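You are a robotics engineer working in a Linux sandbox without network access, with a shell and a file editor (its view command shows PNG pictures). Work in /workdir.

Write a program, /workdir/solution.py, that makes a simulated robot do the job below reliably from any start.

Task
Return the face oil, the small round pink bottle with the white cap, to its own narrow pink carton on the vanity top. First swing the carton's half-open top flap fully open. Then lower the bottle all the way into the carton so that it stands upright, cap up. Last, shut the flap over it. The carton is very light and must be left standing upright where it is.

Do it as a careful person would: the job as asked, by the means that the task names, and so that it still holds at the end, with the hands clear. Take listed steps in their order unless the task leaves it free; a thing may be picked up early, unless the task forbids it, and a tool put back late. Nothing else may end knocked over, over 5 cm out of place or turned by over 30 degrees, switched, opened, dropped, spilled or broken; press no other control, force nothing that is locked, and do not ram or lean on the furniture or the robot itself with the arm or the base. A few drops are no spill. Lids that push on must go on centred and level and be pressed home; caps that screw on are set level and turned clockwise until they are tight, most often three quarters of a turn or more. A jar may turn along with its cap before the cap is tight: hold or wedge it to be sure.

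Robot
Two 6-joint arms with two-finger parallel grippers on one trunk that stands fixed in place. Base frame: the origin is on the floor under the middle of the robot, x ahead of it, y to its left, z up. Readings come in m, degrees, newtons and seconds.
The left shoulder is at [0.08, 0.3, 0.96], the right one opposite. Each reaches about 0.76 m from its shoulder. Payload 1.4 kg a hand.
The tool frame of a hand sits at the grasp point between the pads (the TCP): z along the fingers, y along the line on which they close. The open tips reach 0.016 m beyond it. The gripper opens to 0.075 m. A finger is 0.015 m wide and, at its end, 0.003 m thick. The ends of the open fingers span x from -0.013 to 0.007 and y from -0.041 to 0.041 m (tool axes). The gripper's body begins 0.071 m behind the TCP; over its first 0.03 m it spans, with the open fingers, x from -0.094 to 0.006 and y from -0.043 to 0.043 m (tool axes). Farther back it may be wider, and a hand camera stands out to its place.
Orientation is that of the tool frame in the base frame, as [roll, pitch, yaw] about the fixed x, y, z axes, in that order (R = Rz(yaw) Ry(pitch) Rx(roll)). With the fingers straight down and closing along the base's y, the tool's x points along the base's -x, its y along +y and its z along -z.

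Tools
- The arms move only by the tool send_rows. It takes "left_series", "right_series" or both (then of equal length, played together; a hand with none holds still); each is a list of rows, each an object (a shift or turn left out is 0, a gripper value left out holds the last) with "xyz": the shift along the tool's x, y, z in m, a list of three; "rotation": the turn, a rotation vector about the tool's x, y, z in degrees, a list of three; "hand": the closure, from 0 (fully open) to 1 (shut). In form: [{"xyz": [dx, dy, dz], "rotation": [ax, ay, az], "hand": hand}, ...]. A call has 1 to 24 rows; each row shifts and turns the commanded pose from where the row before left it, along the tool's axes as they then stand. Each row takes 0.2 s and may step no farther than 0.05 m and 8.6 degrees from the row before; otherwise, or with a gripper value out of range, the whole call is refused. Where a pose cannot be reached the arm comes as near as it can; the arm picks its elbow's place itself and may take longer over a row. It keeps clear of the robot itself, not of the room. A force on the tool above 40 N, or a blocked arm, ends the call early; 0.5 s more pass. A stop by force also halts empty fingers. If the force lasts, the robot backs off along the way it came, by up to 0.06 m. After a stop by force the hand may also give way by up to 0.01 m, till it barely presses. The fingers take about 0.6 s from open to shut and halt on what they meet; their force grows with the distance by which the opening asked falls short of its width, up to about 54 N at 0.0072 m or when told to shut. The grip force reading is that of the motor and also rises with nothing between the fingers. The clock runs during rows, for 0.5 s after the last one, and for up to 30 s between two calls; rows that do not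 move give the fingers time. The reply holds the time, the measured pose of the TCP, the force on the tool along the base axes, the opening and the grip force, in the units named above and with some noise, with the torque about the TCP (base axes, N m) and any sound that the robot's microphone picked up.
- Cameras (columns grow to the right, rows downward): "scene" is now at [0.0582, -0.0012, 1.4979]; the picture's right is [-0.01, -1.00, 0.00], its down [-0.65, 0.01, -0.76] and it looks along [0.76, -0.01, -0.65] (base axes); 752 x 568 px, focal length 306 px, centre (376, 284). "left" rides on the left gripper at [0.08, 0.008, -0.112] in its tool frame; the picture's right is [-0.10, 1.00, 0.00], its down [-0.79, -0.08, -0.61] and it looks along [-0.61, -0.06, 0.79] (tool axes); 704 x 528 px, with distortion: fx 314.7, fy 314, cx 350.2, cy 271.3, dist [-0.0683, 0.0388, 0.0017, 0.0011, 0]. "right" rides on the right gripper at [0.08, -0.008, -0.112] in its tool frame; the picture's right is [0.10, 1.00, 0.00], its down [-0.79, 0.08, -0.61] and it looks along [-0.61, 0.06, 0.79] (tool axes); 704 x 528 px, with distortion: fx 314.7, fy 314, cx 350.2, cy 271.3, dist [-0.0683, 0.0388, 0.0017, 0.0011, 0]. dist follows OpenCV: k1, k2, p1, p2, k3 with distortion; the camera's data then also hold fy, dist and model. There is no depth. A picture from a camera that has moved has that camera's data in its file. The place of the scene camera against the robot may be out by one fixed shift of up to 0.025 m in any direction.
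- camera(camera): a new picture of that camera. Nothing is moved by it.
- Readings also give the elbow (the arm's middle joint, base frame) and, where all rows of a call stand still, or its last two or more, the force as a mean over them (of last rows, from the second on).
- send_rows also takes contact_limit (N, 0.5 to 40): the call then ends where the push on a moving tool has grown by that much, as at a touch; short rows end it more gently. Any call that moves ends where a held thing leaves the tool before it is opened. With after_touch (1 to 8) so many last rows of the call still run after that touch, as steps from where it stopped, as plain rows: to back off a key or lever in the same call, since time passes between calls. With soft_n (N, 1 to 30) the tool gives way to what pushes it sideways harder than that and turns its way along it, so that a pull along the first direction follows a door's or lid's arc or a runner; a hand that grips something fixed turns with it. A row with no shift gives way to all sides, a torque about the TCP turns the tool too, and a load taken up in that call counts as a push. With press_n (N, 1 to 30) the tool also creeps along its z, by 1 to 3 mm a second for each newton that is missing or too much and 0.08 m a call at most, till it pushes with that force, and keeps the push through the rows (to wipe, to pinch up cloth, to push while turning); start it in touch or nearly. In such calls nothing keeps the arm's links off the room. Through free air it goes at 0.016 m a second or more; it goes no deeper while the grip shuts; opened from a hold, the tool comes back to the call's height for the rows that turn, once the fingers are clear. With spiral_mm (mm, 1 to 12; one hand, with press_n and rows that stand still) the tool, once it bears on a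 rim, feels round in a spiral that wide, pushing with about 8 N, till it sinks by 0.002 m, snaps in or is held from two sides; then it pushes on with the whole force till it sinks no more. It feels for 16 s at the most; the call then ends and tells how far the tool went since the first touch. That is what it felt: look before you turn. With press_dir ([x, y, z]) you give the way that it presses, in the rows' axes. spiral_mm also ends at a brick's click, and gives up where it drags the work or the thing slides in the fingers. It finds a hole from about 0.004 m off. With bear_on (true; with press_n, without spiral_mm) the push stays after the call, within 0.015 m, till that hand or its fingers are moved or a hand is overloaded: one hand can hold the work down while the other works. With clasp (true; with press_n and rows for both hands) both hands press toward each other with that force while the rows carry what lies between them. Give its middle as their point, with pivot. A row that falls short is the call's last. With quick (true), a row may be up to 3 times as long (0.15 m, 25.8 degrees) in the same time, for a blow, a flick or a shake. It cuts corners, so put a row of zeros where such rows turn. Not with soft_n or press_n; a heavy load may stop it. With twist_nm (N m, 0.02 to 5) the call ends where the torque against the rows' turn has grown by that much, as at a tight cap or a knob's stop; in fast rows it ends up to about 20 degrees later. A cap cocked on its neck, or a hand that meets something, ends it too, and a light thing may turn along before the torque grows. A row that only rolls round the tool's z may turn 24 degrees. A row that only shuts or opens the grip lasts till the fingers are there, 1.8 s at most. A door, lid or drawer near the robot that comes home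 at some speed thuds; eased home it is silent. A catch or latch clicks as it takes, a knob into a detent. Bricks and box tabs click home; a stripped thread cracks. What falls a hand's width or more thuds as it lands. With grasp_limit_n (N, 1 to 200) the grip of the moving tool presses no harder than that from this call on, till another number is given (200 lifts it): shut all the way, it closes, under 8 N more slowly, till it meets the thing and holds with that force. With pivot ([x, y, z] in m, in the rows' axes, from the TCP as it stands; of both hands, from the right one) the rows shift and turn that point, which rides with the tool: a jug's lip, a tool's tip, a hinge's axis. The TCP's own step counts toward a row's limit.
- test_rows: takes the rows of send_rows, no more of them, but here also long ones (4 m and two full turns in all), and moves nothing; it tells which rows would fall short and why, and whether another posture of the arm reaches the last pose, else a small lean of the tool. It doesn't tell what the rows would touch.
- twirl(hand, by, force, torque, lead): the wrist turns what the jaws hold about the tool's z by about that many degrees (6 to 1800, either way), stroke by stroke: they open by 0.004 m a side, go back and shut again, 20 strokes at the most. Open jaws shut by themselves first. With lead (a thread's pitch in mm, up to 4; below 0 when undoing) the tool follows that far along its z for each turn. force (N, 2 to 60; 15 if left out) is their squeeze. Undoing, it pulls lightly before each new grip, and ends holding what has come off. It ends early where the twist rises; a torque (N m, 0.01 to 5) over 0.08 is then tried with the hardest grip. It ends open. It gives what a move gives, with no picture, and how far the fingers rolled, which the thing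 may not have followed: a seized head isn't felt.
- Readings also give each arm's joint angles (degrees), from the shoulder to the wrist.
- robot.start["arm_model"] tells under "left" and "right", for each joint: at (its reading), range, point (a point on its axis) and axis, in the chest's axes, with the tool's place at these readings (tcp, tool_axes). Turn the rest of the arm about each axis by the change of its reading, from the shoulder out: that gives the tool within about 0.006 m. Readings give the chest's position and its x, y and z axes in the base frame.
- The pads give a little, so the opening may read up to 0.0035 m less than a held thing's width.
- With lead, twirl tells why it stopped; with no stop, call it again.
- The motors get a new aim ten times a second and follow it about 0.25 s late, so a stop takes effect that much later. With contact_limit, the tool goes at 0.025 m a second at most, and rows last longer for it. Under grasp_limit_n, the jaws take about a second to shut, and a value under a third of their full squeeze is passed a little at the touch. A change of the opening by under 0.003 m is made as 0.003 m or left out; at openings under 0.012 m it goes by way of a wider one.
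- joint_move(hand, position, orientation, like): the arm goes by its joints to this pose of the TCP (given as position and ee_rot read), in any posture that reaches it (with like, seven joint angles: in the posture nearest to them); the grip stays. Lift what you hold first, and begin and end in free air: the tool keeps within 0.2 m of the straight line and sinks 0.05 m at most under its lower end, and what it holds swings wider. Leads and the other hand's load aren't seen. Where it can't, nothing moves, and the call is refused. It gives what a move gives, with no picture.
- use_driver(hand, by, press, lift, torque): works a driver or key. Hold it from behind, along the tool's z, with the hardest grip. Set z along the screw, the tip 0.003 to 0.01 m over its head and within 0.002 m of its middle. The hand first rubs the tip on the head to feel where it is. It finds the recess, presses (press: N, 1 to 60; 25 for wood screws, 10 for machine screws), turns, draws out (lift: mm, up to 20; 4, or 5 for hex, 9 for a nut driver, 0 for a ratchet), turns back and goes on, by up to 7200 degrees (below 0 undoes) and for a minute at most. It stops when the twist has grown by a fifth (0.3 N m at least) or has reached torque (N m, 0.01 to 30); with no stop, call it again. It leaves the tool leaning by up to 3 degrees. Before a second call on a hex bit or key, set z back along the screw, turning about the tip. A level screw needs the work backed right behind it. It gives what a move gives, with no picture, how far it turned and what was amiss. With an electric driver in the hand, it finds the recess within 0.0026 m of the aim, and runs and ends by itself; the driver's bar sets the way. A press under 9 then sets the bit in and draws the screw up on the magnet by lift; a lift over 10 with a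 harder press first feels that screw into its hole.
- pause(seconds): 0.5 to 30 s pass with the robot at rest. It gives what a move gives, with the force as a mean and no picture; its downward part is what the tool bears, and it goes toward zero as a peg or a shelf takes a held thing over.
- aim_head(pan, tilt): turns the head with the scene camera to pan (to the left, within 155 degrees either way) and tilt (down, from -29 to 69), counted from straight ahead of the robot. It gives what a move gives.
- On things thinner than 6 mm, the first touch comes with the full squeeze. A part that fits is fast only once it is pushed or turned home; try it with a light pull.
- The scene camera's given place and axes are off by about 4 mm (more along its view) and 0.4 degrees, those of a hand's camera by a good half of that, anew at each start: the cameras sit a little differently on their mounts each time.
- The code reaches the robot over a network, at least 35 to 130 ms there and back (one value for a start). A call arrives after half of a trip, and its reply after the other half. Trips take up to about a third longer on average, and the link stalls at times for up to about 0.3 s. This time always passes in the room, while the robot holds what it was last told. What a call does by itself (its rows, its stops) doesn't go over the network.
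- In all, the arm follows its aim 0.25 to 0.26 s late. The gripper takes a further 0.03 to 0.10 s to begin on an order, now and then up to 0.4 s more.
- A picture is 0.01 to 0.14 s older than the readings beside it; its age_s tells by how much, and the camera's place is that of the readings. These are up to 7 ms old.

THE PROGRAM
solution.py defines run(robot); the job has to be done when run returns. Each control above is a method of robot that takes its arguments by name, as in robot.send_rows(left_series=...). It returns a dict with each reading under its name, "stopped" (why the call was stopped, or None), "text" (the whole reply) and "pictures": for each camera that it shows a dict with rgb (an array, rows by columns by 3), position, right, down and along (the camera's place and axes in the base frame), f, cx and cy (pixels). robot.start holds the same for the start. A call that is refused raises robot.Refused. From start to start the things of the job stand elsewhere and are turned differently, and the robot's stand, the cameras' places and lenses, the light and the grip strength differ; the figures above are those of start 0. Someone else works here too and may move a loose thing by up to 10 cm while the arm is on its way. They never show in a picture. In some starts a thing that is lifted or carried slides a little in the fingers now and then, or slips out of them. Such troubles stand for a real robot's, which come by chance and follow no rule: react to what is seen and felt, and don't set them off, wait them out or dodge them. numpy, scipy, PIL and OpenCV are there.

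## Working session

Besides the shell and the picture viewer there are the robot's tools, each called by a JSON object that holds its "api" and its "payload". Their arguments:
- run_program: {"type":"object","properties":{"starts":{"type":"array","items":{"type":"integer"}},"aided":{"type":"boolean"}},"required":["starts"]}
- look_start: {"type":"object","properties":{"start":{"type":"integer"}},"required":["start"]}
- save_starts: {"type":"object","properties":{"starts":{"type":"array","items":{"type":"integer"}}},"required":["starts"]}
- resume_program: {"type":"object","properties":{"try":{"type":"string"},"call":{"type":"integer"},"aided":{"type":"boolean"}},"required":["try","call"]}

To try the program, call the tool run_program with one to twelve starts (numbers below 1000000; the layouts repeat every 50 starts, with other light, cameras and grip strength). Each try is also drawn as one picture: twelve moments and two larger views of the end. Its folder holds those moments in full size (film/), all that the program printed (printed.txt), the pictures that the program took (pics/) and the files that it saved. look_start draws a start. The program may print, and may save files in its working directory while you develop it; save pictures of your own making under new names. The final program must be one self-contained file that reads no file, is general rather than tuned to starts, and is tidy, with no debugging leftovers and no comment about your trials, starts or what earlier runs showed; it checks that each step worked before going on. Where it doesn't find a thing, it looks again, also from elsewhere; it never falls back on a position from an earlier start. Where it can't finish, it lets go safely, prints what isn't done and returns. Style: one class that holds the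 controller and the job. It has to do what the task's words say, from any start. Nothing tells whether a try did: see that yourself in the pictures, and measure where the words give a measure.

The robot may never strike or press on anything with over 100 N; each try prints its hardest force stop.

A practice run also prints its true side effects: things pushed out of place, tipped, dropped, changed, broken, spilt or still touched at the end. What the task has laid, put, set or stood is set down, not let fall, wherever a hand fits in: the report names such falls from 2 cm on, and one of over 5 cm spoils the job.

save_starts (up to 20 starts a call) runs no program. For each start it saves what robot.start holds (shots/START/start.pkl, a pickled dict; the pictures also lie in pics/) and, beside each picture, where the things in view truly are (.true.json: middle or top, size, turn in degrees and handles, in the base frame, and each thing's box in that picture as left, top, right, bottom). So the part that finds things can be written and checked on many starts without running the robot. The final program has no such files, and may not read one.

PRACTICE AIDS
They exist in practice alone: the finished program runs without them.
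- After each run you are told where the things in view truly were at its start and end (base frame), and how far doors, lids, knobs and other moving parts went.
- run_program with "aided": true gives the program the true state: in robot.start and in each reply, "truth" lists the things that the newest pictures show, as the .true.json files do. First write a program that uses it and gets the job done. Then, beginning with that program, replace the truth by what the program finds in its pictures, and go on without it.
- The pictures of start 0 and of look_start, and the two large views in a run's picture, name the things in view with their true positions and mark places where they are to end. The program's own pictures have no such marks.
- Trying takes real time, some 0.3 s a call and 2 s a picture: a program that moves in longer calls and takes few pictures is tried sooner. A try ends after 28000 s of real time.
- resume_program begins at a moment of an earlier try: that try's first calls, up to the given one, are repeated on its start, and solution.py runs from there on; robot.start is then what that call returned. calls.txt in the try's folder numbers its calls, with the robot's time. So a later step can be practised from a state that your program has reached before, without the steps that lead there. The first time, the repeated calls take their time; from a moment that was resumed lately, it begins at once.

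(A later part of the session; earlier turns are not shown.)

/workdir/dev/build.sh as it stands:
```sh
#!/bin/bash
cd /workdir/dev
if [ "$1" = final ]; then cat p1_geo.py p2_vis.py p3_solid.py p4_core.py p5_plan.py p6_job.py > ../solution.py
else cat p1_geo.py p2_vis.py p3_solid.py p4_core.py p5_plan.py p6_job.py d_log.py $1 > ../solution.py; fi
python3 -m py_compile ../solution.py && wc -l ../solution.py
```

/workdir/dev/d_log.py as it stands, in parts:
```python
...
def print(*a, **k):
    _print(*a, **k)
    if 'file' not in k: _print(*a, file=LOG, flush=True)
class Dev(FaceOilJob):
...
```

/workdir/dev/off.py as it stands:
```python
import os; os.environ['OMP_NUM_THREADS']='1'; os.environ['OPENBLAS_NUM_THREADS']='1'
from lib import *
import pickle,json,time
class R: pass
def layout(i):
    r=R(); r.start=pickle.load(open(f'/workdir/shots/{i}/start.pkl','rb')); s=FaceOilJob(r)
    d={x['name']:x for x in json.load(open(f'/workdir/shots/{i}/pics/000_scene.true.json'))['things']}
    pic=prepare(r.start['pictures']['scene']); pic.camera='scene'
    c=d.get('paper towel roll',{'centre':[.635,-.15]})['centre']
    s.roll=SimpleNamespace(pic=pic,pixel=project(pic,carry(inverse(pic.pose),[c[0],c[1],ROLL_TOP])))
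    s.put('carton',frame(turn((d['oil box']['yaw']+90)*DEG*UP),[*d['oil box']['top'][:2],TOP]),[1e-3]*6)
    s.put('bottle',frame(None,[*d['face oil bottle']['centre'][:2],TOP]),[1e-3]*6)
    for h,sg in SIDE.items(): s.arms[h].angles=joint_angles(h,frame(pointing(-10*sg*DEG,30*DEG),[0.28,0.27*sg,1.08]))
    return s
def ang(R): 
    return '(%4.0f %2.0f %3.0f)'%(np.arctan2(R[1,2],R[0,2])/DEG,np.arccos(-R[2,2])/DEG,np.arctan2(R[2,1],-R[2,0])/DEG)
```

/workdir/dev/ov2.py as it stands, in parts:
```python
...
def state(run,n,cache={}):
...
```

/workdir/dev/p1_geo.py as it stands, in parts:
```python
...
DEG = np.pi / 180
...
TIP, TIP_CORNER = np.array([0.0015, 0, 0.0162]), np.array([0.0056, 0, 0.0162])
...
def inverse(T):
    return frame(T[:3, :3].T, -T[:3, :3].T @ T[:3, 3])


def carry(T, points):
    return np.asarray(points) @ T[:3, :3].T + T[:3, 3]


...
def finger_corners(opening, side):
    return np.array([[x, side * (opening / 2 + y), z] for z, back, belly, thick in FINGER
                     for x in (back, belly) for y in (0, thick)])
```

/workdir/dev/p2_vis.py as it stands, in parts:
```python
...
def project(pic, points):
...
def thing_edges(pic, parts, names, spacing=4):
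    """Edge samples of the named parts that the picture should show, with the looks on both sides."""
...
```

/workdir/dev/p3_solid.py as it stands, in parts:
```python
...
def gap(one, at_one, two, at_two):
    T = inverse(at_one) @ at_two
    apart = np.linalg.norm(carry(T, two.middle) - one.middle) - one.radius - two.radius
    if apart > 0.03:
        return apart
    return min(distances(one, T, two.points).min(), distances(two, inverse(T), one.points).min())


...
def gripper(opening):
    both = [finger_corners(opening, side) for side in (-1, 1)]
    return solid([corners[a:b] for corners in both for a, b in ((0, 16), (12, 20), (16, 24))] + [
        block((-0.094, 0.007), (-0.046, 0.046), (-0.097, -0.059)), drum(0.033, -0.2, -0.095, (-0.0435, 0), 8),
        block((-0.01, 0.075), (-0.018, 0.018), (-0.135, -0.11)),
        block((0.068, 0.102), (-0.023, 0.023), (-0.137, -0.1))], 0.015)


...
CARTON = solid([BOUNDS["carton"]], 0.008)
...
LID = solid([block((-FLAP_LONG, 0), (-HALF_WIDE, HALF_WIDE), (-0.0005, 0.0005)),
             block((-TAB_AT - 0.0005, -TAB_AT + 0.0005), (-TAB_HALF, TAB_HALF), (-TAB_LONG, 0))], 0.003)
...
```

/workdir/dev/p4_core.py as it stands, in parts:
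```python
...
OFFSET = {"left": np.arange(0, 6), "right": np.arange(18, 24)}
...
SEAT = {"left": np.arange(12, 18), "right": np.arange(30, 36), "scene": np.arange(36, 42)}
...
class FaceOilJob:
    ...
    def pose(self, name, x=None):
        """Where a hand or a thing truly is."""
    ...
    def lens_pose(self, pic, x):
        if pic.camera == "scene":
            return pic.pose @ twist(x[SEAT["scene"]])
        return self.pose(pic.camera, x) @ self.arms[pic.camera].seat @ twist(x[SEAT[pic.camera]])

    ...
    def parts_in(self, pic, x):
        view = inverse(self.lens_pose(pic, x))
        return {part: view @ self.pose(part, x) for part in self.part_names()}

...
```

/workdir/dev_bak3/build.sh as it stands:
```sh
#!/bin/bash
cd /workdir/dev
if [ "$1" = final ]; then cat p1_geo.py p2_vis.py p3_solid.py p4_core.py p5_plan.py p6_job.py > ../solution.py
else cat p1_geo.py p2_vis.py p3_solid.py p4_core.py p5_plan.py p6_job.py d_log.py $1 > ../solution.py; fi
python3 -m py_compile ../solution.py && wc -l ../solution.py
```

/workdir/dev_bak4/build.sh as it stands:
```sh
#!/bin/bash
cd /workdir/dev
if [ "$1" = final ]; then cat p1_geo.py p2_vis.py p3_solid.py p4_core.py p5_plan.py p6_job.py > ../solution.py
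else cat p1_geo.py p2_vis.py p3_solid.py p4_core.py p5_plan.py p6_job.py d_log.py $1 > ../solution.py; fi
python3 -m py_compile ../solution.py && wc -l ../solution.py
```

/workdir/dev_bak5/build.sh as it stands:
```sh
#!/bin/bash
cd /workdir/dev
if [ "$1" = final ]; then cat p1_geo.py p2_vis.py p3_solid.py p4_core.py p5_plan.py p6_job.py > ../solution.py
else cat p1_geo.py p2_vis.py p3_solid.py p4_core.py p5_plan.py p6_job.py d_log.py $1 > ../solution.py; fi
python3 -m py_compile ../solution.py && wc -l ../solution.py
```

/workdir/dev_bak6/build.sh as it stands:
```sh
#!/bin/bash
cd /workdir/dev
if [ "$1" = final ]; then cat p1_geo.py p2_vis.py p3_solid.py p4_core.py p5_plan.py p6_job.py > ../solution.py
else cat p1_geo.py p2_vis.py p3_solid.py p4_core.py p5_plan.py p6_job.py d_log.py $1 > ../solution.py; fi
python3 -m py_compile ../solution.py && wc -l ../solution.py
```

{"api": "run_program", "payload": {"starts": [216,222,223,225,229,243], "aided": false}}

```text
start 216: the program ran to its end; ended at 314 s after 176 calls; force stops 0; side effects: none; picture: runs/033_start216/film.png
truly, at the start (base frame, m): face oil box flap middle [0.592, 0.137, 1.009], turned to 45.0 degrees (shut 0.0, open 160.0); face oil bottle middle [0.522, 0.03, 0.922], turned -84.0 degrees; oil box top [0.589, 0.135, 0.882], turned -66.0 degrees; mirror cord middle [0.441, -0.417, 0.887]; mirror light knob middle [0.509, -0.315, 0.918], turned to 0.0 degrees (shut 0.0, open 90.0); makeup mirror middle [0.538, -0.358, 1.03], turned -146.0 degrees; tissue box middle [0.466, -0.53, 0.936], turned -90.0 degrees; right vanity drawer middle [0.572, -0.333, 0.752], slid to 0.0 (shut 0.0, open 0.36); mirror plug middle [0.592, -0.451, 0.888], turned -108.0 degrees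; face oil box middle [0.589, 0.135, 0.936], turned -66.0 degrees; cat toy pack middle [0.556, -0.538, 0.964], turned -98.0 degrees; face oil cap middle [0.522, 0.03, 0.971], turned -84.0 degrees; catnip tube middle [0.6, -0.503, 0.938], turned -120.0 degrees; rose mist bottle middle [0.664, -0.342, 0.933], turned -125.0 degrees; paper towel roll middle [0.635, -0.2, 1.021], turned 110.0 degrees; makeup mirror head middle [0.538, -0.358, 1.173], turned to 37.0 degrees (shut -20.0, open 200.0)
truly, at the end (base frame, m): face oil box flap middle [0.588, 0.13, 0.991], turned to -0.0 degrees (shut 0.0, open 160.0); oil box top [0.591, 0.131, 0.882], turned -65.0 degrees; makeup mirror head middle [0.538, -0.358, 1.173], turned to 37.0 degrees (shut -20.0, open 200.0); mirror light knob middle [0.509, -0.315, 0.918], turned to 0.0 degrees (shut 0.0, open 90.0); mirror cord middle [0.441, -0.417, 0.887]; makeup mirror middle [0.538, -0.358, 1.03], turned -146.0 degrees; tissue box middle [0.466, -0.53, 0.936], turned -90.0 degrees; paper towel roll middle [0.635, -0.2, 1.021], turned 110.0 degrees; face oil box middle [0.591, 0.131, 0.936], turned -65.0 degrees; rose mist cap middle [0.664, -0.342, 0.992], turned -125.0 degrees; catnip cap middle [0.6, -0.503, 0.994], turned -120.0 degrees; mirror plug middle [0.592, -0.451, 0.888], turned -108.0 degrees; cat toy pack middle [0.556, -0.538, 0.964], turned -98.0 degrees; catnip tube middle [0.6, -0.503, 0.938], turned -120.0 degrees; rose mist bottle middle [0.664, -0.342, 0.933], turned -125.0 degrees; eye wash box flap middle [0.703, -0.308, 0.991], turned to -0.0 degrees (shut 0.0, open 160.0)
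truly, parts that move: face oil box flap turns from 0 (shut) to 160 (open) degrees: 45 at the start, -0 to 160 on the way, -0 at the end; mirror light knob turns from 0 (shut) to 90 (open) degrees: 0 at the start, 0 to 0 on the way, 0 at the end; right vanity drawer slides from 0 (shut) to 360 (open) mm: 0 at the start, 0 to 0 on the way, 0 at the end; makeup mirror head turns from -20 (shut) to 200 (open) degrees: 37 at the start, 37 to 37 on the way, 37 at the end; pink lotion spray button slides from 0 (shut) to 5 (open) mm: -0 at the start, -0 to -0 on the way, -0 at the end; black body mist spray button slides from 0 (shut) to 5 (open) mm: -0 at the start, -0 to -0 on the way, -0 at the end; cold tap lever turns from 0 (shut) to 75 (open) degrees: 0 at the start, 0 to 0 on the way, 0 at the end; eye wash box flap turns from 0 (shut) to 160 (open) degrees: -0 at the start, -0 to -0 on the way, -0 at the end
Done.

start 222: the program ran to its end; ended at 656 s after 195 calls; force stops 0; side effects: none; picture: runs/033_start222/film.png
truly, at the start (base frame, m): face oil box flap middle [0.554, -0.044, 1.009], turned to 45.0 degrees (shut 0.0, open 160.0); face oil bottle middle [0.502, 0.151, 0.922], turned 55.0 degrees; oil box top [0.557, -0.046, 0.882], turned 62.0 degrees; face oil cap middle [0.502, 0.151, 0.971], turned 55.0 degrees; mirror cord middle [0.491, -0.417, 0.887]; mirror light knob middle [0.559, -0.315, 0.918], turned to 0.0 degrees (shut 0.0, open 90.0); makeup mirror middle [0.588, -0.358, 1.03], turned -146.0 degrees; tissue box middle [0.516, -0.53, 0.936], turned -90.0 degrees; right vanity drawer middle [0.622, -0.333, 0.752], slid to 0.0 (shut 0.0, open 0.36); face oil box middle [0.557, -0.046, 0.936], turned 62.0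 degrees; mirror plug middle [0.642, -0.451, 0.888], turned -108.0 degrees; cat toy pack middle [0.606, -0.538, 0.964], turned -98.0 degrees; catnip tube middle [0.65, -0.503, 0.938], turned -120.0 degrees; makeup mirror head middle [0.588, -0.358, 1.173], turned to 37.0 degrees (shut -20.0, open 200.0); rose mist bottle middle [0.714, -0.342, 0.933], turned -125.0 degrees; paper towel roll middle [0.685, -0.2, 1.021], turned 110.0 degrees
truly, at the end (base frame, m): face oil box flap middle [0.561, -0.046, 0.991], turned to -0.0 degrees (shut 0.0, open 160.0); face oil bottle middle [0.502, 0.151, 0.922], turned 55.0 degrees; oil box top [0.558, -0.044, 0.882], turned 61.0 degrees; face oil cap middle [0.502, 0.151, 0.971], turned 55.0 degrees; mirror cord middle [0.491, -0.417, 0.887]; mirror light knob middle [0.559, -0.315, 0.918], turned to 0.0 degrees (shut 0.0, open 90.0); makeup mirror head middle [0.588, -0.358, 1.173], turned to 37.0 degrees (shut -20.0, open 200.0); night light switch middle [0.434, -0.561, 1.178], slid to 0.0 (shut 0.0, open 0.01); makeup mirror middle [0.588, -0.358, 1.03], turned -146.0 degrees; night light middle [0.429, -0.582, 1.218], turned 180.0 degrees; tissue box middle [0.516, -0.53, 0.936], turned -90.0 degrees; face oil box middle [0.558, -0.044, 0.936], turned 61.0 degrees; paper towel roll middle [0.685, -0.2, 1.021], turned 110.0 degrees
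truly, parts that move: face oil box flap turns from 0 (shut) to 160 (open) degrees: 45 at the start, -0 to 45 on the way, -0 at the end; mirror light knob turns from 0 (shut) to 90 (open) degrees: 0 at the start, 0 to 0 on the way, 0 at the end; right vanity drawer slides from 0 (shut) to 360 (open) mm: 0 at the start, 0 to 0 on the way, 0 at the end; makeup mirror head turns from -20 (shut) to 200 (open) degrees: 37 at the start, 37 to 37 on the way, 37 at the end; night light switch slides from 0 (shut) to 10 (open) mm: 0 at the start, 0 to 0 on the way, 0 at the end; pink lotion spray button slides from 0 (shut) to 5 (open) mm: -0 at the start, -0 to -0 on the way, -0 at the end; black body mist spray button slides from 0 (shut) to 5 (open) mm: -0 at the start, -0 to -0 on the way, -0 at the end; eye wash box flap turns from 0 (shut) to 160 (open) degrees: -0 at the start, -0 to -0 on the way, -0 at the end
While opening the flap: the hands can't get at the flap.
While opening the flap: the hands can't get at the flap.
While opening the flap: the hands can't get at the flap.
While opening the flap: the hands can't get at the flap.
While opening the flap: the hands can't get at the flap.
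While opening the flap: the hands can't get at the flap.
While opening the flap: the hands can't get at the flap.
While opening the flap: the hands can't get at the flap.
Not done: opening the flap, lowering the bottle into the carton, shutting the flap.

start 223: the program ran to its end; ended at 381 s after 203 calls; force stops 0; side effects: none; picture: runs/033_start223/film.png
truly, at the start (base frame, m): face oil box flap middle [0.509, 0.057, 1.009], turned to 45.0 degrees (shut 0.0, open 160.0); face oil bottle middle [0.416, 0.099, 0.922], turned -133.0 degrees; oil box top [0.511, 0.06, 0.882], turned 143.0 degrees; mirror cord middle [0.391, -0.367, 0.887]; mirror light knob middle [0.459, -0.265, 0.918], turned to 0.0 degrees (shut 0.0, open 90.0); makeup mirror middle [0.488, -0.308, 1.03], turned -146.0 degrees; face oil cap middle [0.416, 0.099, 0.971], turned -133.0 degrees; right vanity drawer middle [0.522, -0.283, 0.752], slid to 0.0 (shut 0.0, open 0.36); tissue box middle [0.416, -0.48, 0.936], turned -90.0 degrees; mirror plug middle [0.542, -0.401, 0.888], turned -108.0 degrees; face oil box middle [0.511, 0.06, 0.936], turned 143.0 degrees; rose mist bottle middle [0.614, -0.292, 0.933], turned -125.0 degrees; cat toy pack middle [0.506, -0.488, 0.964], turned -98.0 degrees; catnip tube middle [0.55, -0.453, 0.938], turned -120.0 degrees; paper towel roll middle [0.585, -0.15, 1.021], turned 110.0 degrees; rose mist cap middle [0.614, -0.292, 0.992], turned -125.0 degrees
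truly, at the end (base frame, m): face oil box flap middle [0.513, 0.063, 0.991], turned to -0.0 degrees (shut 0.0, open 160.0); oil box top [0.511, 0.061, 0.882], turned 143.0 degrees; makeup mirror head middle [0.488, -0.308, 1.173], turned to 37.0 degrees (shut -20.0, open 200.0); mirror light knob middle [0.459, -0.265, 0.918], turned to 0.0 degrees (shut 0.0, open 90.0); mirror cord middle [0.391, -0.367, 0.887]; makeup mirror middle [0.488, -0.308, 1.03], turned -146.0 degrees; tissue box middle [0.416, -0.48, 0.936], turned -90.0 degrees; paper towel roll middle [0.585, -0.15, 1.021], turned 110.0 degrees; catnip cap middle [0.55, -0.453, 0.994], turned -120.0 degrees; face oil box middle [0.511, 0.061, 0.936], turned 143.0 degrees; rose mist cap middle [0.614, -0.292, 0.992], turned -125.0 degrees; mirror plug middle [0.542, -0.401, 0.888], turned -108.0 degrees; cat toy pack middle [0.506, -0.488, 0.964], turned -98.0 degrees; catnip tube middle [0.55, -0.453, 0.938], turned -120.0 degrees; rose mist bottle middle [0.614, -0.292, 0.933], turned -125.0 degrees; micellar water cap middle [0.6, -0.455, 1.0], turned -120.0 degrees
truly, parts that move: face oil box flap turns from 0 (shut) to 160 (open) degrees: 45 at the start, -0 to 160 on the way, -0 at the end; mirror light knob turns from 0 (shut) to 90 (open) degrees: 0 at the start, 0 to 0 on the way, 0 at the end; right vanity drawer slides from 0 (shut) to 360 (open) mm: 0 at the start, 0 to 0 on the way, 0 at the end; makeup mirror head turns from -20 (shut) to 200 (open) degrees: 37 at the start, 37 to 37 on the way, 37 at the end; eye wash box flap turns from 0 (shut) to 160 (open) degrees: -0 at the start, -0 to -0 on the way, -0 at the end; black body mist spray button slides from 0 (shut) to 5 (open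) mm: -0 at the start, -0 to -0 on the way, -0 at the end; pink lotion spray button slides from 0 (shut) to 5 (open) mm: -0 at the start, -0 to -0 on the way, -0 at the end; hair mist spray button slides from 0 (shut) to 5 (open) mm: -0 at the start, -0 to -0 on the way, -0 at the end
Done.

start 225: the program ran to its end; ended at 391 s after 209 calls; force stops 0; side effects: none; picture: runs/033_start225/film.png
truly, at the start (base frame, m): face oil box flap middle [0.528, -0.094, 1.009], turned to 45.0 degrees (shut 0.0, open 160.0); face oil bottle middle [0.499, 0.054, 0.922], turned -130.0 degrees; oil box top [0.532, -0.095, 0.882], turned 82.0 degrees; mirror cord middle [0.391, -0.417, 0.887]; makeup mirror middle [0.488, -0.358, 1.03], turned -146.0 degrees; right vanity drawer middle [0.522, -0.333, 0.752], slid to 0.0 (shut 0.0, open 0.36); face oil box middle [0.532, -0.095, 0.936], turned 82.0 degrees; tissue box middle [0.416, -0.53, 0.936], turned -90.0 degrees; mirror plug middle [0.542, -0.451, 0.888], turned -108.0 degrees; paper towel roll middle [0.585, -0.2, 1.021], turned 110.0 degrees; face oil cap middle [0.499, 0.054, 0.971], turned -130.0 degrees; rose mist bottle middle [0.614, -0.342, 0.933], turned -125.0 degrees; rose mist cap middle [0.614, -0.342, 0.992], turned -125.0 degrees; cat toy pack middle [0.506, -0.538, 0.964], turned -98.0 degrees; catnip tube middle [0.55, -0.503, 0.938], turned -120.0 degrees; makeup mirror head middle [0.488, -0.358, 1.173], turned to 37.0 degrees (shut -20.0, open 200.0)
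truly, at the end (base frame, m): face oil box flap middle [0.536, -0.095, 0.991], turned to -0.0 degrees (shut 0.0, open 160.0); oil box top [0.533, -0.095, 0.882], turned 82.0 degrees; makeup mirror head middle [0.488, -0.358, 1.173], turned to 37.0 degrees (shut -20.0, open 200.0); mirror light knob middle [0.459, -0.315, 0.918], turned to 0.0 degrees (shut 0.0, open 90.0); mirror cord middle [0.391, -0.417, 0.887]; makeup mirror middle [0.488, -0.358, 1.03], turned -146.0 degrees; paper towel roll middle [0.585, -0.2, 1.021], turned 110.0 degrees; tissue box middle [0.416, -0.53, 0.936], turned -90.0 degrees; night light middle [0.329, -0.582, 1.218], turned 180.0 degrees; face oil box middle [0.533, -0.095, 0.936], turned 82.0 degrees; rose mist cap middle [0.614, -0.342, 0.992], turned -125.0 degrees; catnip cap middle [0.55, -0.503, 0.994], turned -120.0 degrees; mirror plug middle [0.542, -0.451, 0.888], turned -108.0 degrees; rose mist bottle middle [0.614, -0.342, 0.933], turned -125.0 degrees; catnip tube middle [0.55, -0.503, 0.938], turned -120.0 degrees; cat toy pack middle [0.506, -0.538, 0.964], turned -98.0 degrees
truly, parts that move: face oil box flap turns from 0 (shut) to 160 (open) degrees: 45 at the start, -0 to 160 on the way, -0 at the end; right vanity drawer slides from 0 (shut) to 360 (open) mm: 0 at the start, 0 to 0 on the way, 0 at the end; makeup mirror head turns from -20 (shut) to 200 (open) degrees: 37 at the start, 37 to 37 on the way, 37 at the end; eye wash box flap turns from 0 (shut) to 160 (open) degrees: -0 at the start, -0 to -0 on the way, -0 at the end; mirror light knob turns from 0 (shut) to 90 (open) degrees: 0 at the start, 0 to 0 on the way, 0 at the end; pink lotion spray button slides from 0 (shut) to 5 (open) mm: -0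 at the start, -0 to -0 on the way, -0 at the end; black body mist spray button slides from 0 (shut) to 5 (open) mm: -0 at the start, -0 to -0 on the way, -0 at the end; night light switch slides from 0 (shut) to 10 (open) mm: 0 at the start, 0 to 0 on the way, 0 at the end
Done.

start 229: the program ran to its end; ended at 312 s after 169 calls; force stops 0; side effects: none; picture: runs/033_start229/film.png
truly, at the start (base frame, m): face oil box flap middle [0.624, -0.019, 1.009], turned to 45.0 degrees (shut 0.0, open 160.0); face oil bottle middle [0.53, 0.157, 0.922], turned -14.0 degrees; oil box top [0.624, -0.015, 0.882], turned -173.0 degrees; mirror cord middle [0.541, -0.417, 0.887]; face oil cap middle [0.53, 0.157, 0.971], turned -15.0 degrees; mirror light knob middle [0.609, -0.315, 0.918], turned to 0.0 degrees (shut 0.0, open 90.0); makeup mirror middle [0.638, -0.358, 1.03], turned -146.0 degrees; tissue box middle [0.566, -0.53, 0.936], turned -90.0 degrees; right vanity drawer middle [0.672, -0.333, 0.752], slid to 0.0 (shut 0.0, open 0.36); mirror plug middle [0.692, -0.451, 0.888], turned -108.0 degrees; cat toy pack middle [0.656, -0.538, 0.964], turned -98.0 degrees; catnip tube middle [0.7, -0.503, 0.938], turned -120.0 degrees; face oil box middle [0.624, -0.015, 0.936], turned -173.0 degrees; rose mist bottle middle [0.764, -0.342, 0.933], turned -125.0 degrees; paper towel roll middle [0.735, -0.2, 1.021], turned 110.0 degrees; makeup mirror head middle [0.638, -0.358, 1.173], turned to 37.0 degrees (shut -20.0, open 200.0)
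truly, at the end (base frame, m): face oil box flap middle [0.624, -0.013, 0.991], turned to -0.0 degrees (shut 0.0, open 160.0); oil box top [0.625, -0.016, 0.882], turned -173.0 degrees; mirror cord middle [0.541, -0.417, 0.887]; mirror light knob middle [0.609, -0.315, 0.918], turned to 0.0 degrees (shut 0.0, open 90.0); makeup mirror head middle [0.638, -0.358, 1.173], turned to 37.0 degrees (shut -20.0, open 200.0); night light middle [0.479, -0.582, 1.218], turned 180.0 degrees; makeup mirror middle [0.638, -0.358, 1.03], turned -146.0 degrees; tissue box middle [0.566, -0.53, 0.936], turned -90.0 degrees
truly, parts that move: face oil box flap turns from 0 (shut) to 160 (open) degrees: 45 at the start, -0 to 160 on the way, -0 at the end; mirror light knob turns from 0 (shut) to 90 (open) degrees: 0 at the start, 0 to 0 on the way, 0 at the end; right vanity drawer slides from 0 (shut) to 360 (open) mm: 0 at the start, 0 to 0 on the way, 0 at the end; makeup mirror head turns from -20 (shut) to 200 (open) degrees: 37 at the start, 37 to 37 on the way, 37 at the end; pink lotion spray button slides from 0 (shut) to 5 (open) mm: -0 at the start, -0 to -0 on the way, -0 at the end; night light switch slides from 0 (shut) to 10 (open) mm: 0 at the start, 0 to 0 on the way, 0 at the end; black body mist spray button slides from 0 (shut) to 5 (open) mm: -0 at the start, -0 to -0 on the way, -0 at the end
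Done.

start 243: the program ran to its end; ended at 316 s after 167 calls; force stops 0; side effects: none; picture: runs/033_start243/film.png
truly, at the start (base frame, m): face oil box flap middle [0.616, -0.021, 1.009], turned to 45.0 degrees (shut 0.0, open 160.0); face oil bottle middle [0.603, 0.167, 0.922], turned -69.0 degrees; oil box top [0.614, -0.018, 0.882], turned -147.0 degrees; mirror cord middle [0.441, -0.367, 0.887]; mirror light knob middle [0.509, -0.265, 0.918], turned to 0.0 degrees (shut 0.0, open 90.0); makeup mirror middle [0.538, -0.308, 1.03], turned -146.0 degrees; tissue box middle [0.466, -0.48, 0.936], turned -90.0 degrees; right vanity drawer middle [0.572, -0.283, 0.752], slid to 0.0 (shut 0.0, open 0.36); mirror plug middle [0.592, -0.401, 0.888], turned -108.0 degrees; cat toy pack middle [0.556, -0.488, 0.964], turned -98.0 degrees; face oil cap middle [0.603, 0.167, 0.971], turned -69.0 degrees; catnip tube middle [0.6, -0.453, 0.938], turned -120.0 degrees; rose mist bottle middle [0.664, -0.292, 0.933], turned -125.0 degrees; makeup mirror head middle [0.538, -0.308, 1.173], turned to 37.0 degrees (shut -20.0, open 200.0); rose mist cap middle [0.664, -0.292, 0.992], turned -125.0 degrees; micellar water bottle middle [0.65, -0.455, 0.94], turned -120.0 degrees
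truly, at the end (base frame, m): face oil box flap middle [0.613, -0.015, 0.991], turned to -0.0 degrees (shut 0.0, open 160.0); oil box top [0.614, -0.018, 0.882], turned -147.0 degrees; mirror cord middle [0.441, -0.367, 0.887]; makeup mirror head middle [0.538, -0.308, 1.173], turned to 37.0 degrees (shut -20.0, open 200.0); mirror light knob middle [0.509, -0.265, 0.918], turned to 0.0 degrees (shut 0.0, open 90.0); makeup mirror middle [0.538, -0.308, 1.03], turned -146.0 degrees; tissue box middle [0.466, -0.48, 0.936], turned -90.0 degrees; catnip cap middle [0.6, -0.453, 0.994], turned -120.0 degrees; paper towel roll middle [0.635, -0.15, 1.021], turned 110.0 degrees; cat toy pack middle [0.556, -0.488, 0.964], turned -98.0 degrees; mirror plug middle [0.592, -0.401, 0.888], turned -108.0 degrees; catnip tube middle [0.6, -0.453, 0.938], turned -120.0 degrees; rose mist cap middle [0.664, -0.292, 0.992], turned -125.0 degrees; rose mist bottle middle [0.664, -0.292, 0.933], turned -125.0 degrees; micellar water cap middle [0.65, -0.455, 1.0], turned -120.0 degrees; eye wash box flap middle [0.703, -0.258, 0.991], turned to -0.0 degrees (shut 0.0, open 160.0)
truly, parts that move: face oil box flap turns from 0 (shut) to 160 (open) degrees: 45 at the start, -0 to 160 on the way, -0 at the end; mirror light knob turns from 0 (shut) to 90 (open) degrees: 0 at the start, 0 to 0 on the way, 0 at the end; right vanity drawer slides from 0 (shut) to 360 (open) mm: 0 at the start, 0 to 0 on the way, 0 at the end; makeup mirror head turns from -20 (shut) to 200 (open) degrees: 37 at the start, 37 to 37 on the way, 37 at the end; eye wash box flap turns from 0 (shut) to 160 (open) degrees: -0 at the start, -0 to -0 on the way, -0 at the end; pink lotion spray button slides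 from 0 (shut) to 5 (open) mm: -0 at the start, -0 to -0 on the way, -0 at the end; black body mist spray button slides from 0 (shut) to 5 (open) mm: -0 at the start, -0 to -0 on the way, -0 at the end; hair mist spray button slides from 0 (shut) to 5 (open) mm: -0 at the start, -0 to -0 on the way, -0 at the end
Done.
```

```bash
cd /workdir; head -60 runs/033_start222/calls.txt | cut -c1-150; cd dev; ./build.sh; python3 mock.py 22
```

```text
1 2.2 s send_rows
2 5.2 s send_rows
3 6.0 s joint_move
4 8.1 s send_rows
5 11.1 s send_rows
6 11.9 s joint_move
7 13.3 s aim_head
8 13.4 s camera
9 13.7 s camera
10 14.8 s camera
11 19.6 s send_rows
12 19.7 s camera
13 23.7 s send_rows
14 23.8 s camera
15 27.0 s send_rows
16 30.4 s send_rows
17 30.5 s camera
18 30.7 s camera
19 30.9 s camera
20 47.3 s send_rows
21 47.4 s camera
22 53.3 s send_rows
23 54.1 s send_rows
24 57.9 s send_rows
25 58.0 s camera
26 60.7 s send_rows
27 60.9 s camera
28 63.4 s send_rows
29 63.5 s camera
30 65.7 s send_rows
31 65.8 s camera
32 67.2 s send_rows
33 69.3 s send_rows
34 70.7 s send_rows
35 76.1 s send_rows
36 76.2 s camera
37 79.2 s send_rows
38 79.4 s camera
39 82.0 s send_rows
40 82.0 s camera
41 84.4 s send_rows
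42 84.6 s camera
43 88.5 s send_rows
44 88.6 s camera
45 89.1 s camera
46 93.1 s send_rows
47 93.2 s camera
48 93.5 s camera
49 97.5 s send_rows
50 97.6 s camera
51 98.0 s camera
52 99.9 s send_rows
53 102.4 s send_rows
54 105.7 s send_rows
55 106.8 s send_rows
56 110.2 s send_rows
57 115.5 s send_rows
58 120.5 s send_rows
59 121.7 s send_rows
60 125.5 s send_rows
1826 ../solution.py
 22 ok n70 jr10.4 room12.3() f3.3 drop16 f1.3 17s
```

View /workdir/runs/033_start222/film.png

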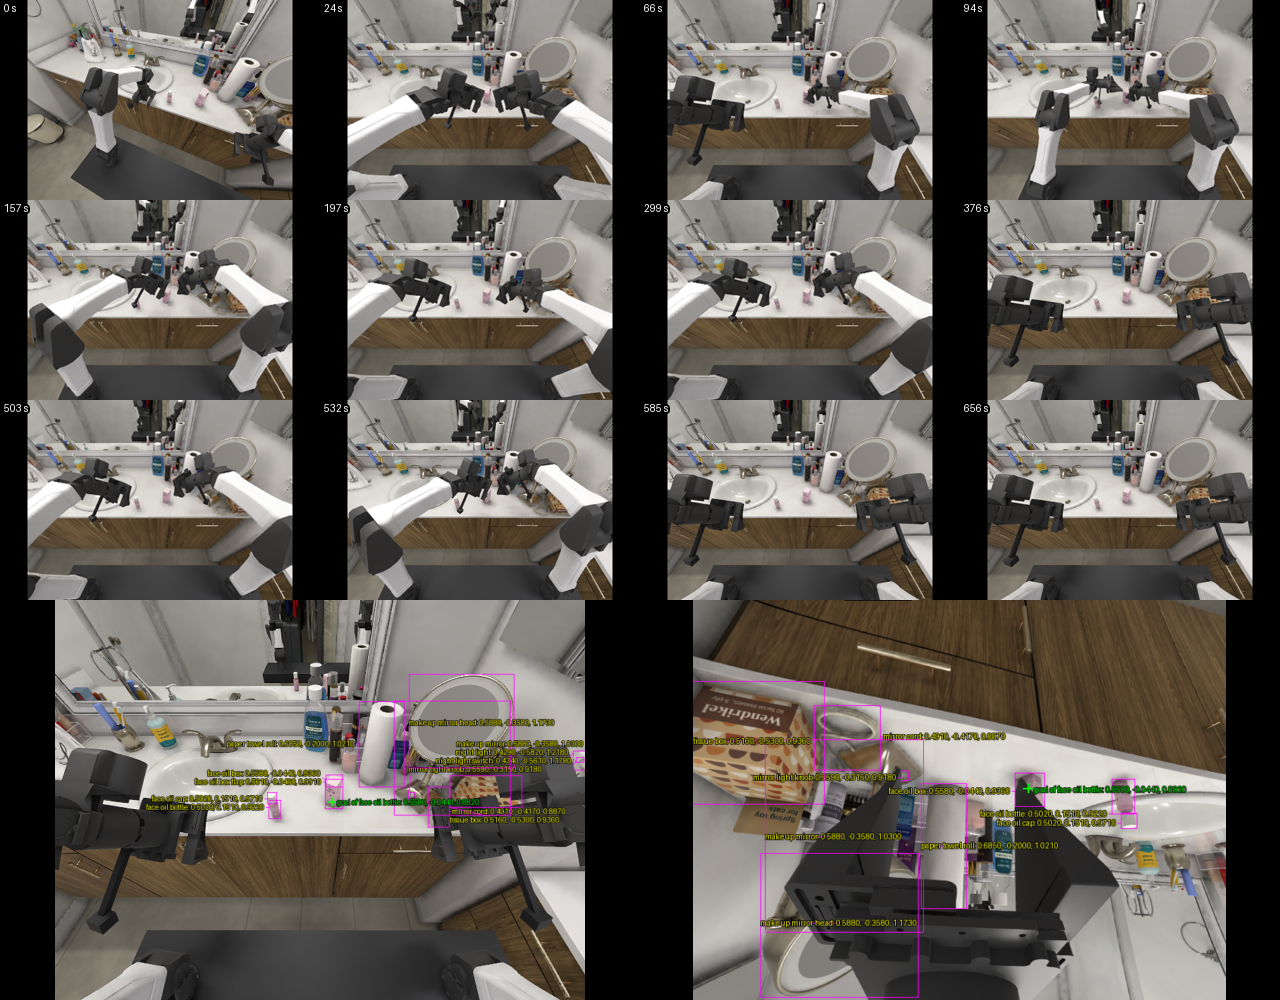

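```bash
cd /workdir/dev; cat > x2.py <<'EOF'


class Stop(Exception): pass
_mf = Dev.measure_flap
def _m(s, sides=1):
    r = _mf(s, sides)
    if sides == 1: raise Stop()
    return r
Dev.measure_flap = _m
EOF
./build.sh x2.py
```

```text
1835 ../solution.py
```

{"api": "run_program", "payload": {"starts": [222], "aided": true}}

```text
start 222: the program ran to its end; ended at 589 s after 169 calls; force stops 0; side effects: none; picture: runs/034_start222/film.png
truly, at the start (base frame, m): face oil box flap middle [0.554, -0.044, 1.009], turned to 45.0 degrees (shut 0.0, open 160.0); face oil bottle middle [0.502, 0.151, 0.922], turned 55.0 degrees; oil box top [0.557, -0.046, 0.882], turned 62.0 degrees; face oil cap middle [0.502, 0.151, 0.971], turned 55.0 degrees; mirror cord middle [0.491, -0.417, 0.887]; mirror light knob middle [0.559, -0.315, 0.918], turned to 0.0 degrees (shut 0.0, open 90.0); makeup mirror middle [0.588, -0.358, 1.03], turned -146.0 degrees; tissue box middle [0.516, -0.53, 0.936], turned -90.0 degrees; right vanity drawer middle [0.622, -0.333, 0.752], slid to 0.0 (shut 0.0, open 0.36); face oil box middle [0.557, -0.046, 0.936], turned 62.0 degrees; mirror plug middle [0.642, -0.451, 0.888], turned -108.0 degrees; cat toy pack middle [0.606, -0.538, 0.964], turned -98.0 degrees; catnip tube middle [0.65, -0.503, 0.938], turned -120.0 degrees; makeup mirror head middle [0.588, -0.358, 1.173], turned to 37.0 degrees (shut -20.0, open 200.0); rose mist bottle middle [0.714, -0.342, 0.933], turned -125.0 degrees; paper towel roll middle [0.685, -0.2, 1.021], turned 110.0 degrees
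truly, at the end (base frame, m): face oil box flap middle [0.561, -0.047, 0.994], turned to 8.0 degrees (shut 0.0, open 160.0); face oil bottle middle [0.502, 0.151, 0.922], turned 55.0 degrees; oil box top [0.558, -0.046, 0.882], turned 59.0 degrees; face oil cap middle [0.502, 0.151, 0.971], turned 55.0 degrees; mirror cord middle [0.491, -0.417, 0.887]; mirror light knob middle [0.559, -0.315, 0.918], turned to 0.0 degrees (shut 0.0, open 90.0); makeup mirror head middle [0.588, -0.358, 1.173], turned to 37.0 degrees (shut -20.0, open 200.0); night light switch middle [0.434, -0.561, 1.178], slid to 0.0 (shut 0.0, open 0.01); makeup mirror middle [0.588, -0.358, 1.03], turned -146.0 degrees; night light middle [0.429, -0.582, 1.218], turned 180.0 degrees; tissue box middle [0.516, -0.53, 0.936], turned -90.0 degrees; face oil box middle [0.558, -0.046, 0.936], turned 59.0 degrees; paper towel roll middle [0.685, -0.2, 1.021], turned 110.0 degrees
truly, parts that move: face oil box flap turns from 0 (shut) to 160 (open) degrees: 45 at the start, 8 to 45 on the way, 8 at the end; mirror light knob turns from 0 (shut) to 90 (open) degrees: 0 at the start, 0 to 0 on the way, 0 at the end; right vanity drawer slides from 0 (shut) to 360 (open) mm: 0 at the start, 0 to 0 on the way, 0 at the end; makeup mirror head turns from -20 (shut) to 200 (open) degrees: 37 at the start, 37 to 37 on the way, 37 at the end; night light switch slides from 0 (shut) to 10 (open) mm: 0 at the start, 0 to 0 on the way, 0 at the end; pink lotion spray button slides from 0 (shut) to 5 (open) mm: -0 at the start, -0 to -0 on the way, -0 at the end; black body mist spray button slides from 0 (shut) to 5 (open) mm: -0 at the start, -0 to -0 on the way, -0 at the end; eye wash box flap turns from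 0 (shut) to 160 (open) degrees: -0 at the start, -0 to -0 on the way, -0 at the end
While opening the flap: the carton isn't where it was.
While opening the flap: the hands can't get at the flap.
While opening the flap: the hands can't get at the flap.
While opening the flap: the hands can't get at the flap.
While opening the flap: the hands can't get at the flap.
While opening the flap: the hands can't get at the flap.
While opening the flap: the hands can't get at the flap.
While opening the flap: the hands can't get at the flap.
Not done: opening the flap, lowering the bottle into the carton, shutting the flap.
```

```bash
cd /workdir/dev; python3 v.py 034_start222 0 62 'zzz' | cut -c1-200
```

```text
c0 >> get_ready
c9 search#2 c fl 45/45 box-20+0 -0° @557,-46,152 t0
c9 find#2 scene c fl 45/45 box-20+0 -0° @557,-46,152 t0
c10 search#3 b fl 45/45 box-20-0 -0° @557,-46,152 t0 bot-20+1+0 z0 t0/0
c10 find#3 scene b fl 45/45 box-20-0 -0° @557,-46,152 t0 bot-20+1+0 z0 t0/0
c10 route L 1 [0.396 .047 1.062] (-36 50 0) doubt .0143
c12 find#4 L c fl 44/45 box-3+2 -2° @557,-46,152 t0 bot-3+4+0 z0 t0/0
c12 route R 1 [ .401 -0.115 1.062] (27 50 0) doubt .0122
c14 find#5 R c fl 45/45 box+8+1 -1° @557,-46,152 t0 bot+8+3+0 z0 t0/0
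c14 route L 1 [0.494 .018 1.047] (-46 50 0) doubt .0025
c15 route R 1 [ .515 -0.126 1.047] (63 50 0) doubt .0019
c19 read_flap#8 True {'carton': 153, 'flap': 37} fl 45/45 box+14+2 -0° @557,-46,152 t0 bot+12+3+0 z0 t0/0
c19 >> find_bottle
c19 route L 1 [0.42 .176 1.058] (-18 40 0) doubt .0011
c21 find#9 L b fl 46/45 box+15+1 -0° @557,-46,152 t0 bot+14+1+1 z0 t0/0
c21 >> open_flap
c21 PLAN flap c3.4 160 c2.8 press(129 86 -40) push R(-98 84 40)
c21 route R 1 [ .28 -0.27 1.08] (10 30 0) doubt .0009
c22 >> hold_carton
c23 squeeze L 0 .0 36.5
c23 route L 2 [ .583 -0.004 1.037] (-79 86 -40) doubt .0015
c26 #10 L c c.89/200 f.71/63 su 1.4 fl 46/45 box+15+1 -0° @557,-46,152 t0 bot+13+1+1 z0 t0/0
c27 go L [ .5853 -0.0154 1.0189] miss [ .4 -1. 4.3] F [0.7, .6, 1.4]
c28 #11 L c c.81/242 f.24/51 su 2.0 fl 46/42 box+15+1 -0° @557,-46,152 t1 bot+13+1+1 z0 t0/0
c29 go L [ .5865 -0.0222 1.0091] miss [-0.9 .8 -4. ] F [-4.9, 2.4, .6]
c30 #12 L carton False c.38/259 f.03/44 su 3.2* fl 46/8 box+15+1 +1° @557,-46,151 t3 bot+13+1+1 z0 t0/0
While opening the flap: the carton isn't where it was.
c30 >> recover
c31 squeeze R .075 .075 .1
c32 go L [ .6217 -0.004 1.0052] miss [ .1 -0.4 .7] F [-7.6, .7, .7]
c32 route L 2 [0.28 .27 1.08] (-10 30 0) doubt .0020
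c37 find#13 scene c fl 46/8 box+14+1 +3° @558,-46,149 t0 bot+13+1+1 z0 t0/0
c38 find#14 scene b fl 46/8 box+14+1 +3° @558,-46,149 t0 bot+13+1+1 z0 t0/0
c38 route L 1 [0.427 .043 1.062] (-34 50 0) doubt .0041
c40 squeeze L .075 .075 .1
c41 find#15 L c fl 46/8 box+14+1 +3° @558,-46,149 t0 bot+13+1+0 z0 t0/0
c41 route R 1 [ .417 -0.113 1.062] (27 50 0) doubt .0041
c43 find#16 R c fl 46/8 box+13+1 +3° @558,-46,149 t0 bot+13+1+0 z0 t0/0
c43 route L 1 [0.5 .018 1.047] (-46 50 0) doubt .0009
c44 route R 1 [ .496 -0.124 1.026] (51 62 0) doubt .0010
c48 read_flap#19 True {'carton': 157, 'flap': 17} fl 8/8 box+15+1 +0° @558,-46,149 t0 bot+13+1+0 z0 t0/0
c48 >> find_bottle
c48 route L 1 [0.428 .193 1.058] (-30 40 0) doubt .0007
c50 find#20 L b fl 8/8 box+15+1 +0° @558,-46,149 t0 bot+14+1+1 z0 t0/0
c50 >> open_flap
c50 PLAN flap cinf 
c50 PLAN flap cinf 
c50 PLAN flap cinf 
c50 PLAN flap cinf 
While opening the flap: the hands can't get at the flap.
c50 >> recover
c51 squeeze L .075 .075 .0
c52 squeeze R .075 .075 .1
c52 route L 1 [0.28 .27 1.08] (-10 30 0) doubt .0012
c53 route R 1 [ .28 -0.27 1.08] (10 30 0) doubt .0007
c56 find#21 scene c fl 8/8 box+15+1 +0° @558,-46,149 t0 bot+14+1+1 z0 t0/0
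c57 find#22 scene b fl 8/8 box+15+1 +0° @558,-46,149 t0 bot+14+1+1 z0 t0/0
c57 route L 1 [0.45 .071 1.062] (-46 50 0) doubt .0040
c59 find#23 L c fl 8/8 box+15+1 +0° @558,-46,149 t0 bot+14+1+1 z0 t0/0
c59 route R 1 [ .407 -0.08 1.062] (14 50 0) doubt .0040
c61 find#24 R c fl 8/8 box+15+1 +0° @558,-46,149 t0 bot+14+1+0 z0 t0/0
c61 route L 1 [0.501 .018 1.047] (-46 50 0) doubt .0009
c62 route R 2 [ .507 -0.113 1.047] (50 50 0) doubt .0009
```

```bash
cd /workdir/dev; cat > t36.py <<'EOF'
from ov2 import *
run='034_start222'
for n in (4,5,6,7,9,10,11,12):
    s,pic,e=state(run,n); T=s.pose('left')
    print(n,pic.camera,'gap lid %.1f carton %.1f'%(1e3*gap(gripper(0),T,LID,s.pose('flap')),1e3*gap(gripper(0),T,CARTON,s.pose('carton'))),'tip in carton',(carry(inverse(s.pose('carton'))@T,TIP)*1e3).round(1),'offL',(s.x[OFFSET['left']]/DEG).round(1),'offR',(s.x[OFFSET['right']]/DEG).round(1),'seatL',(s.x[SEAT['left']]*1e3).round(1),e['arms']['left']['seat_checks'])
EOF
python3 t36.py; python3 - <<'EOF'
import sys; sys.path.insert(0,'/workdir/dev')
from ov2 import *
t=[]
for n in (10,11,12):
    s,pic,e=state('034_start222',n); im=np.ascontiguousarray(pic.rgb[...,::-1].clip(0,255).astype(np.uint8)); parts=s.parts_in(pic,s.x)
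    E=thing_edges(pic,parts,list(parts),4)
    for p in E.pixels: cv2.circle(im,tuple(p.round().astype(int)),1,(0,255,0),-1)
    view=inverse(s.lens_pose(pic,s.x))@s.pose('left')
    for p in project(pic,carry(view,np.vstack([finger_corners(0,k)[:16] for k in (-1,1)]))): cv2.circle(im,tuple(p.round().astype(int)),1,(0,0,255),-1)
    t.append(cv2.resize(im[130:480,170:520],None,fx=1.4,fy=1.4))
cv2.imwrite('/workdir/m.png',np.hstack(t))
EOF
```

```text
4 left gap lid 99.3 carton 103.6 tip in carton [156.9 -13.7 170.5] offL [0. 0. 0. 0. 0. 0.] offR [0. 0. 0. 0. 0. 0.] seatL [ 0.9  0.7 -0.9  0.1  1.   0.4] 1
5 right gap lid 117.4 carton 121.4 tip in carton [170.1   5.8 183.8] offL [-0.4 -1.2 -0.3 -0.7  0.2  0.2] offR [0. 0. 0. 0. 0. 0.] seatL [ 0.9  0.7 -0.9 -0.1  1.1  0.4] 1
6 left gap lid 70.8 carton 37.6 tip in carton [ 80.5 -17.7 156.5] offL [-0.5 -0.2 -0.6 -2.1 -0.9 -0.6] offR [ 0.6 -0.7 -0.1 -1.8  1.  -1.7] seatL [ 0.9  0.7 -0.9 -0.   1.4  0.3] 1
7 right gap lid 70.8 carton 37.6 tip in carton [ 80.5 -17.7 156.5] offL [-0.5 -0.2 -0.6 -2.1 -0.9 -0.6] offR [ 0.6 -0.7 -0.1 -1.7  1.  -1.7] seatL [ 0.9  0.7 -0.9 -0.   1.4  0.3] 1
9 left gap lid 174.8 carton 173.4 tip in carton [ 230.2 -124.9  164.9] offL [-0.5  0.1 -0.5 -2.7 -1.8 -1. ] offR [ 0.2  0.  -0.2 -2.8  0.8 -1.9] seatL [ 0.7  0.3  0.3  0.1  0.4 -3.3] 2
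10 left gap lid 11.7 carton 29.1 tip in carton [  0.5 -28.7 155.7] offL [-0.5  0.1 -0.4 -3.1 -1.7 -1.1] offR [ 0.1  0.2 -0.4 -2.7  0.9 -1.8] seatL [ 0.7  0.3  0.3  0.3  0.3 -3.3] 2
11 left gap lid -0.9 carton 19.0 tip in carton [ -8.3 -18.3 141. ] offL [-0.6 -0.2 -0.1 -3.1 -1.9 -1.3] offR [ 0.2  0.2 -0.4 -2.7  0.8 -1.9] seatL [ 0.7  0.2  0.4 -0.7  0.3 -3.3] 2
12 left gap lid 2.6 carton 4.5 tip in carton [-10.7 -13.9 122.9] offL [-0.6 -0.2 -0.1 -3.1 -1.9 -1.4] offR [ 0.2  0.1 -0.3 -2.7  0.8 -1.9] seatL [ 0.7  0.1  0.4 -1.7  0.3 -3.2] 2
```

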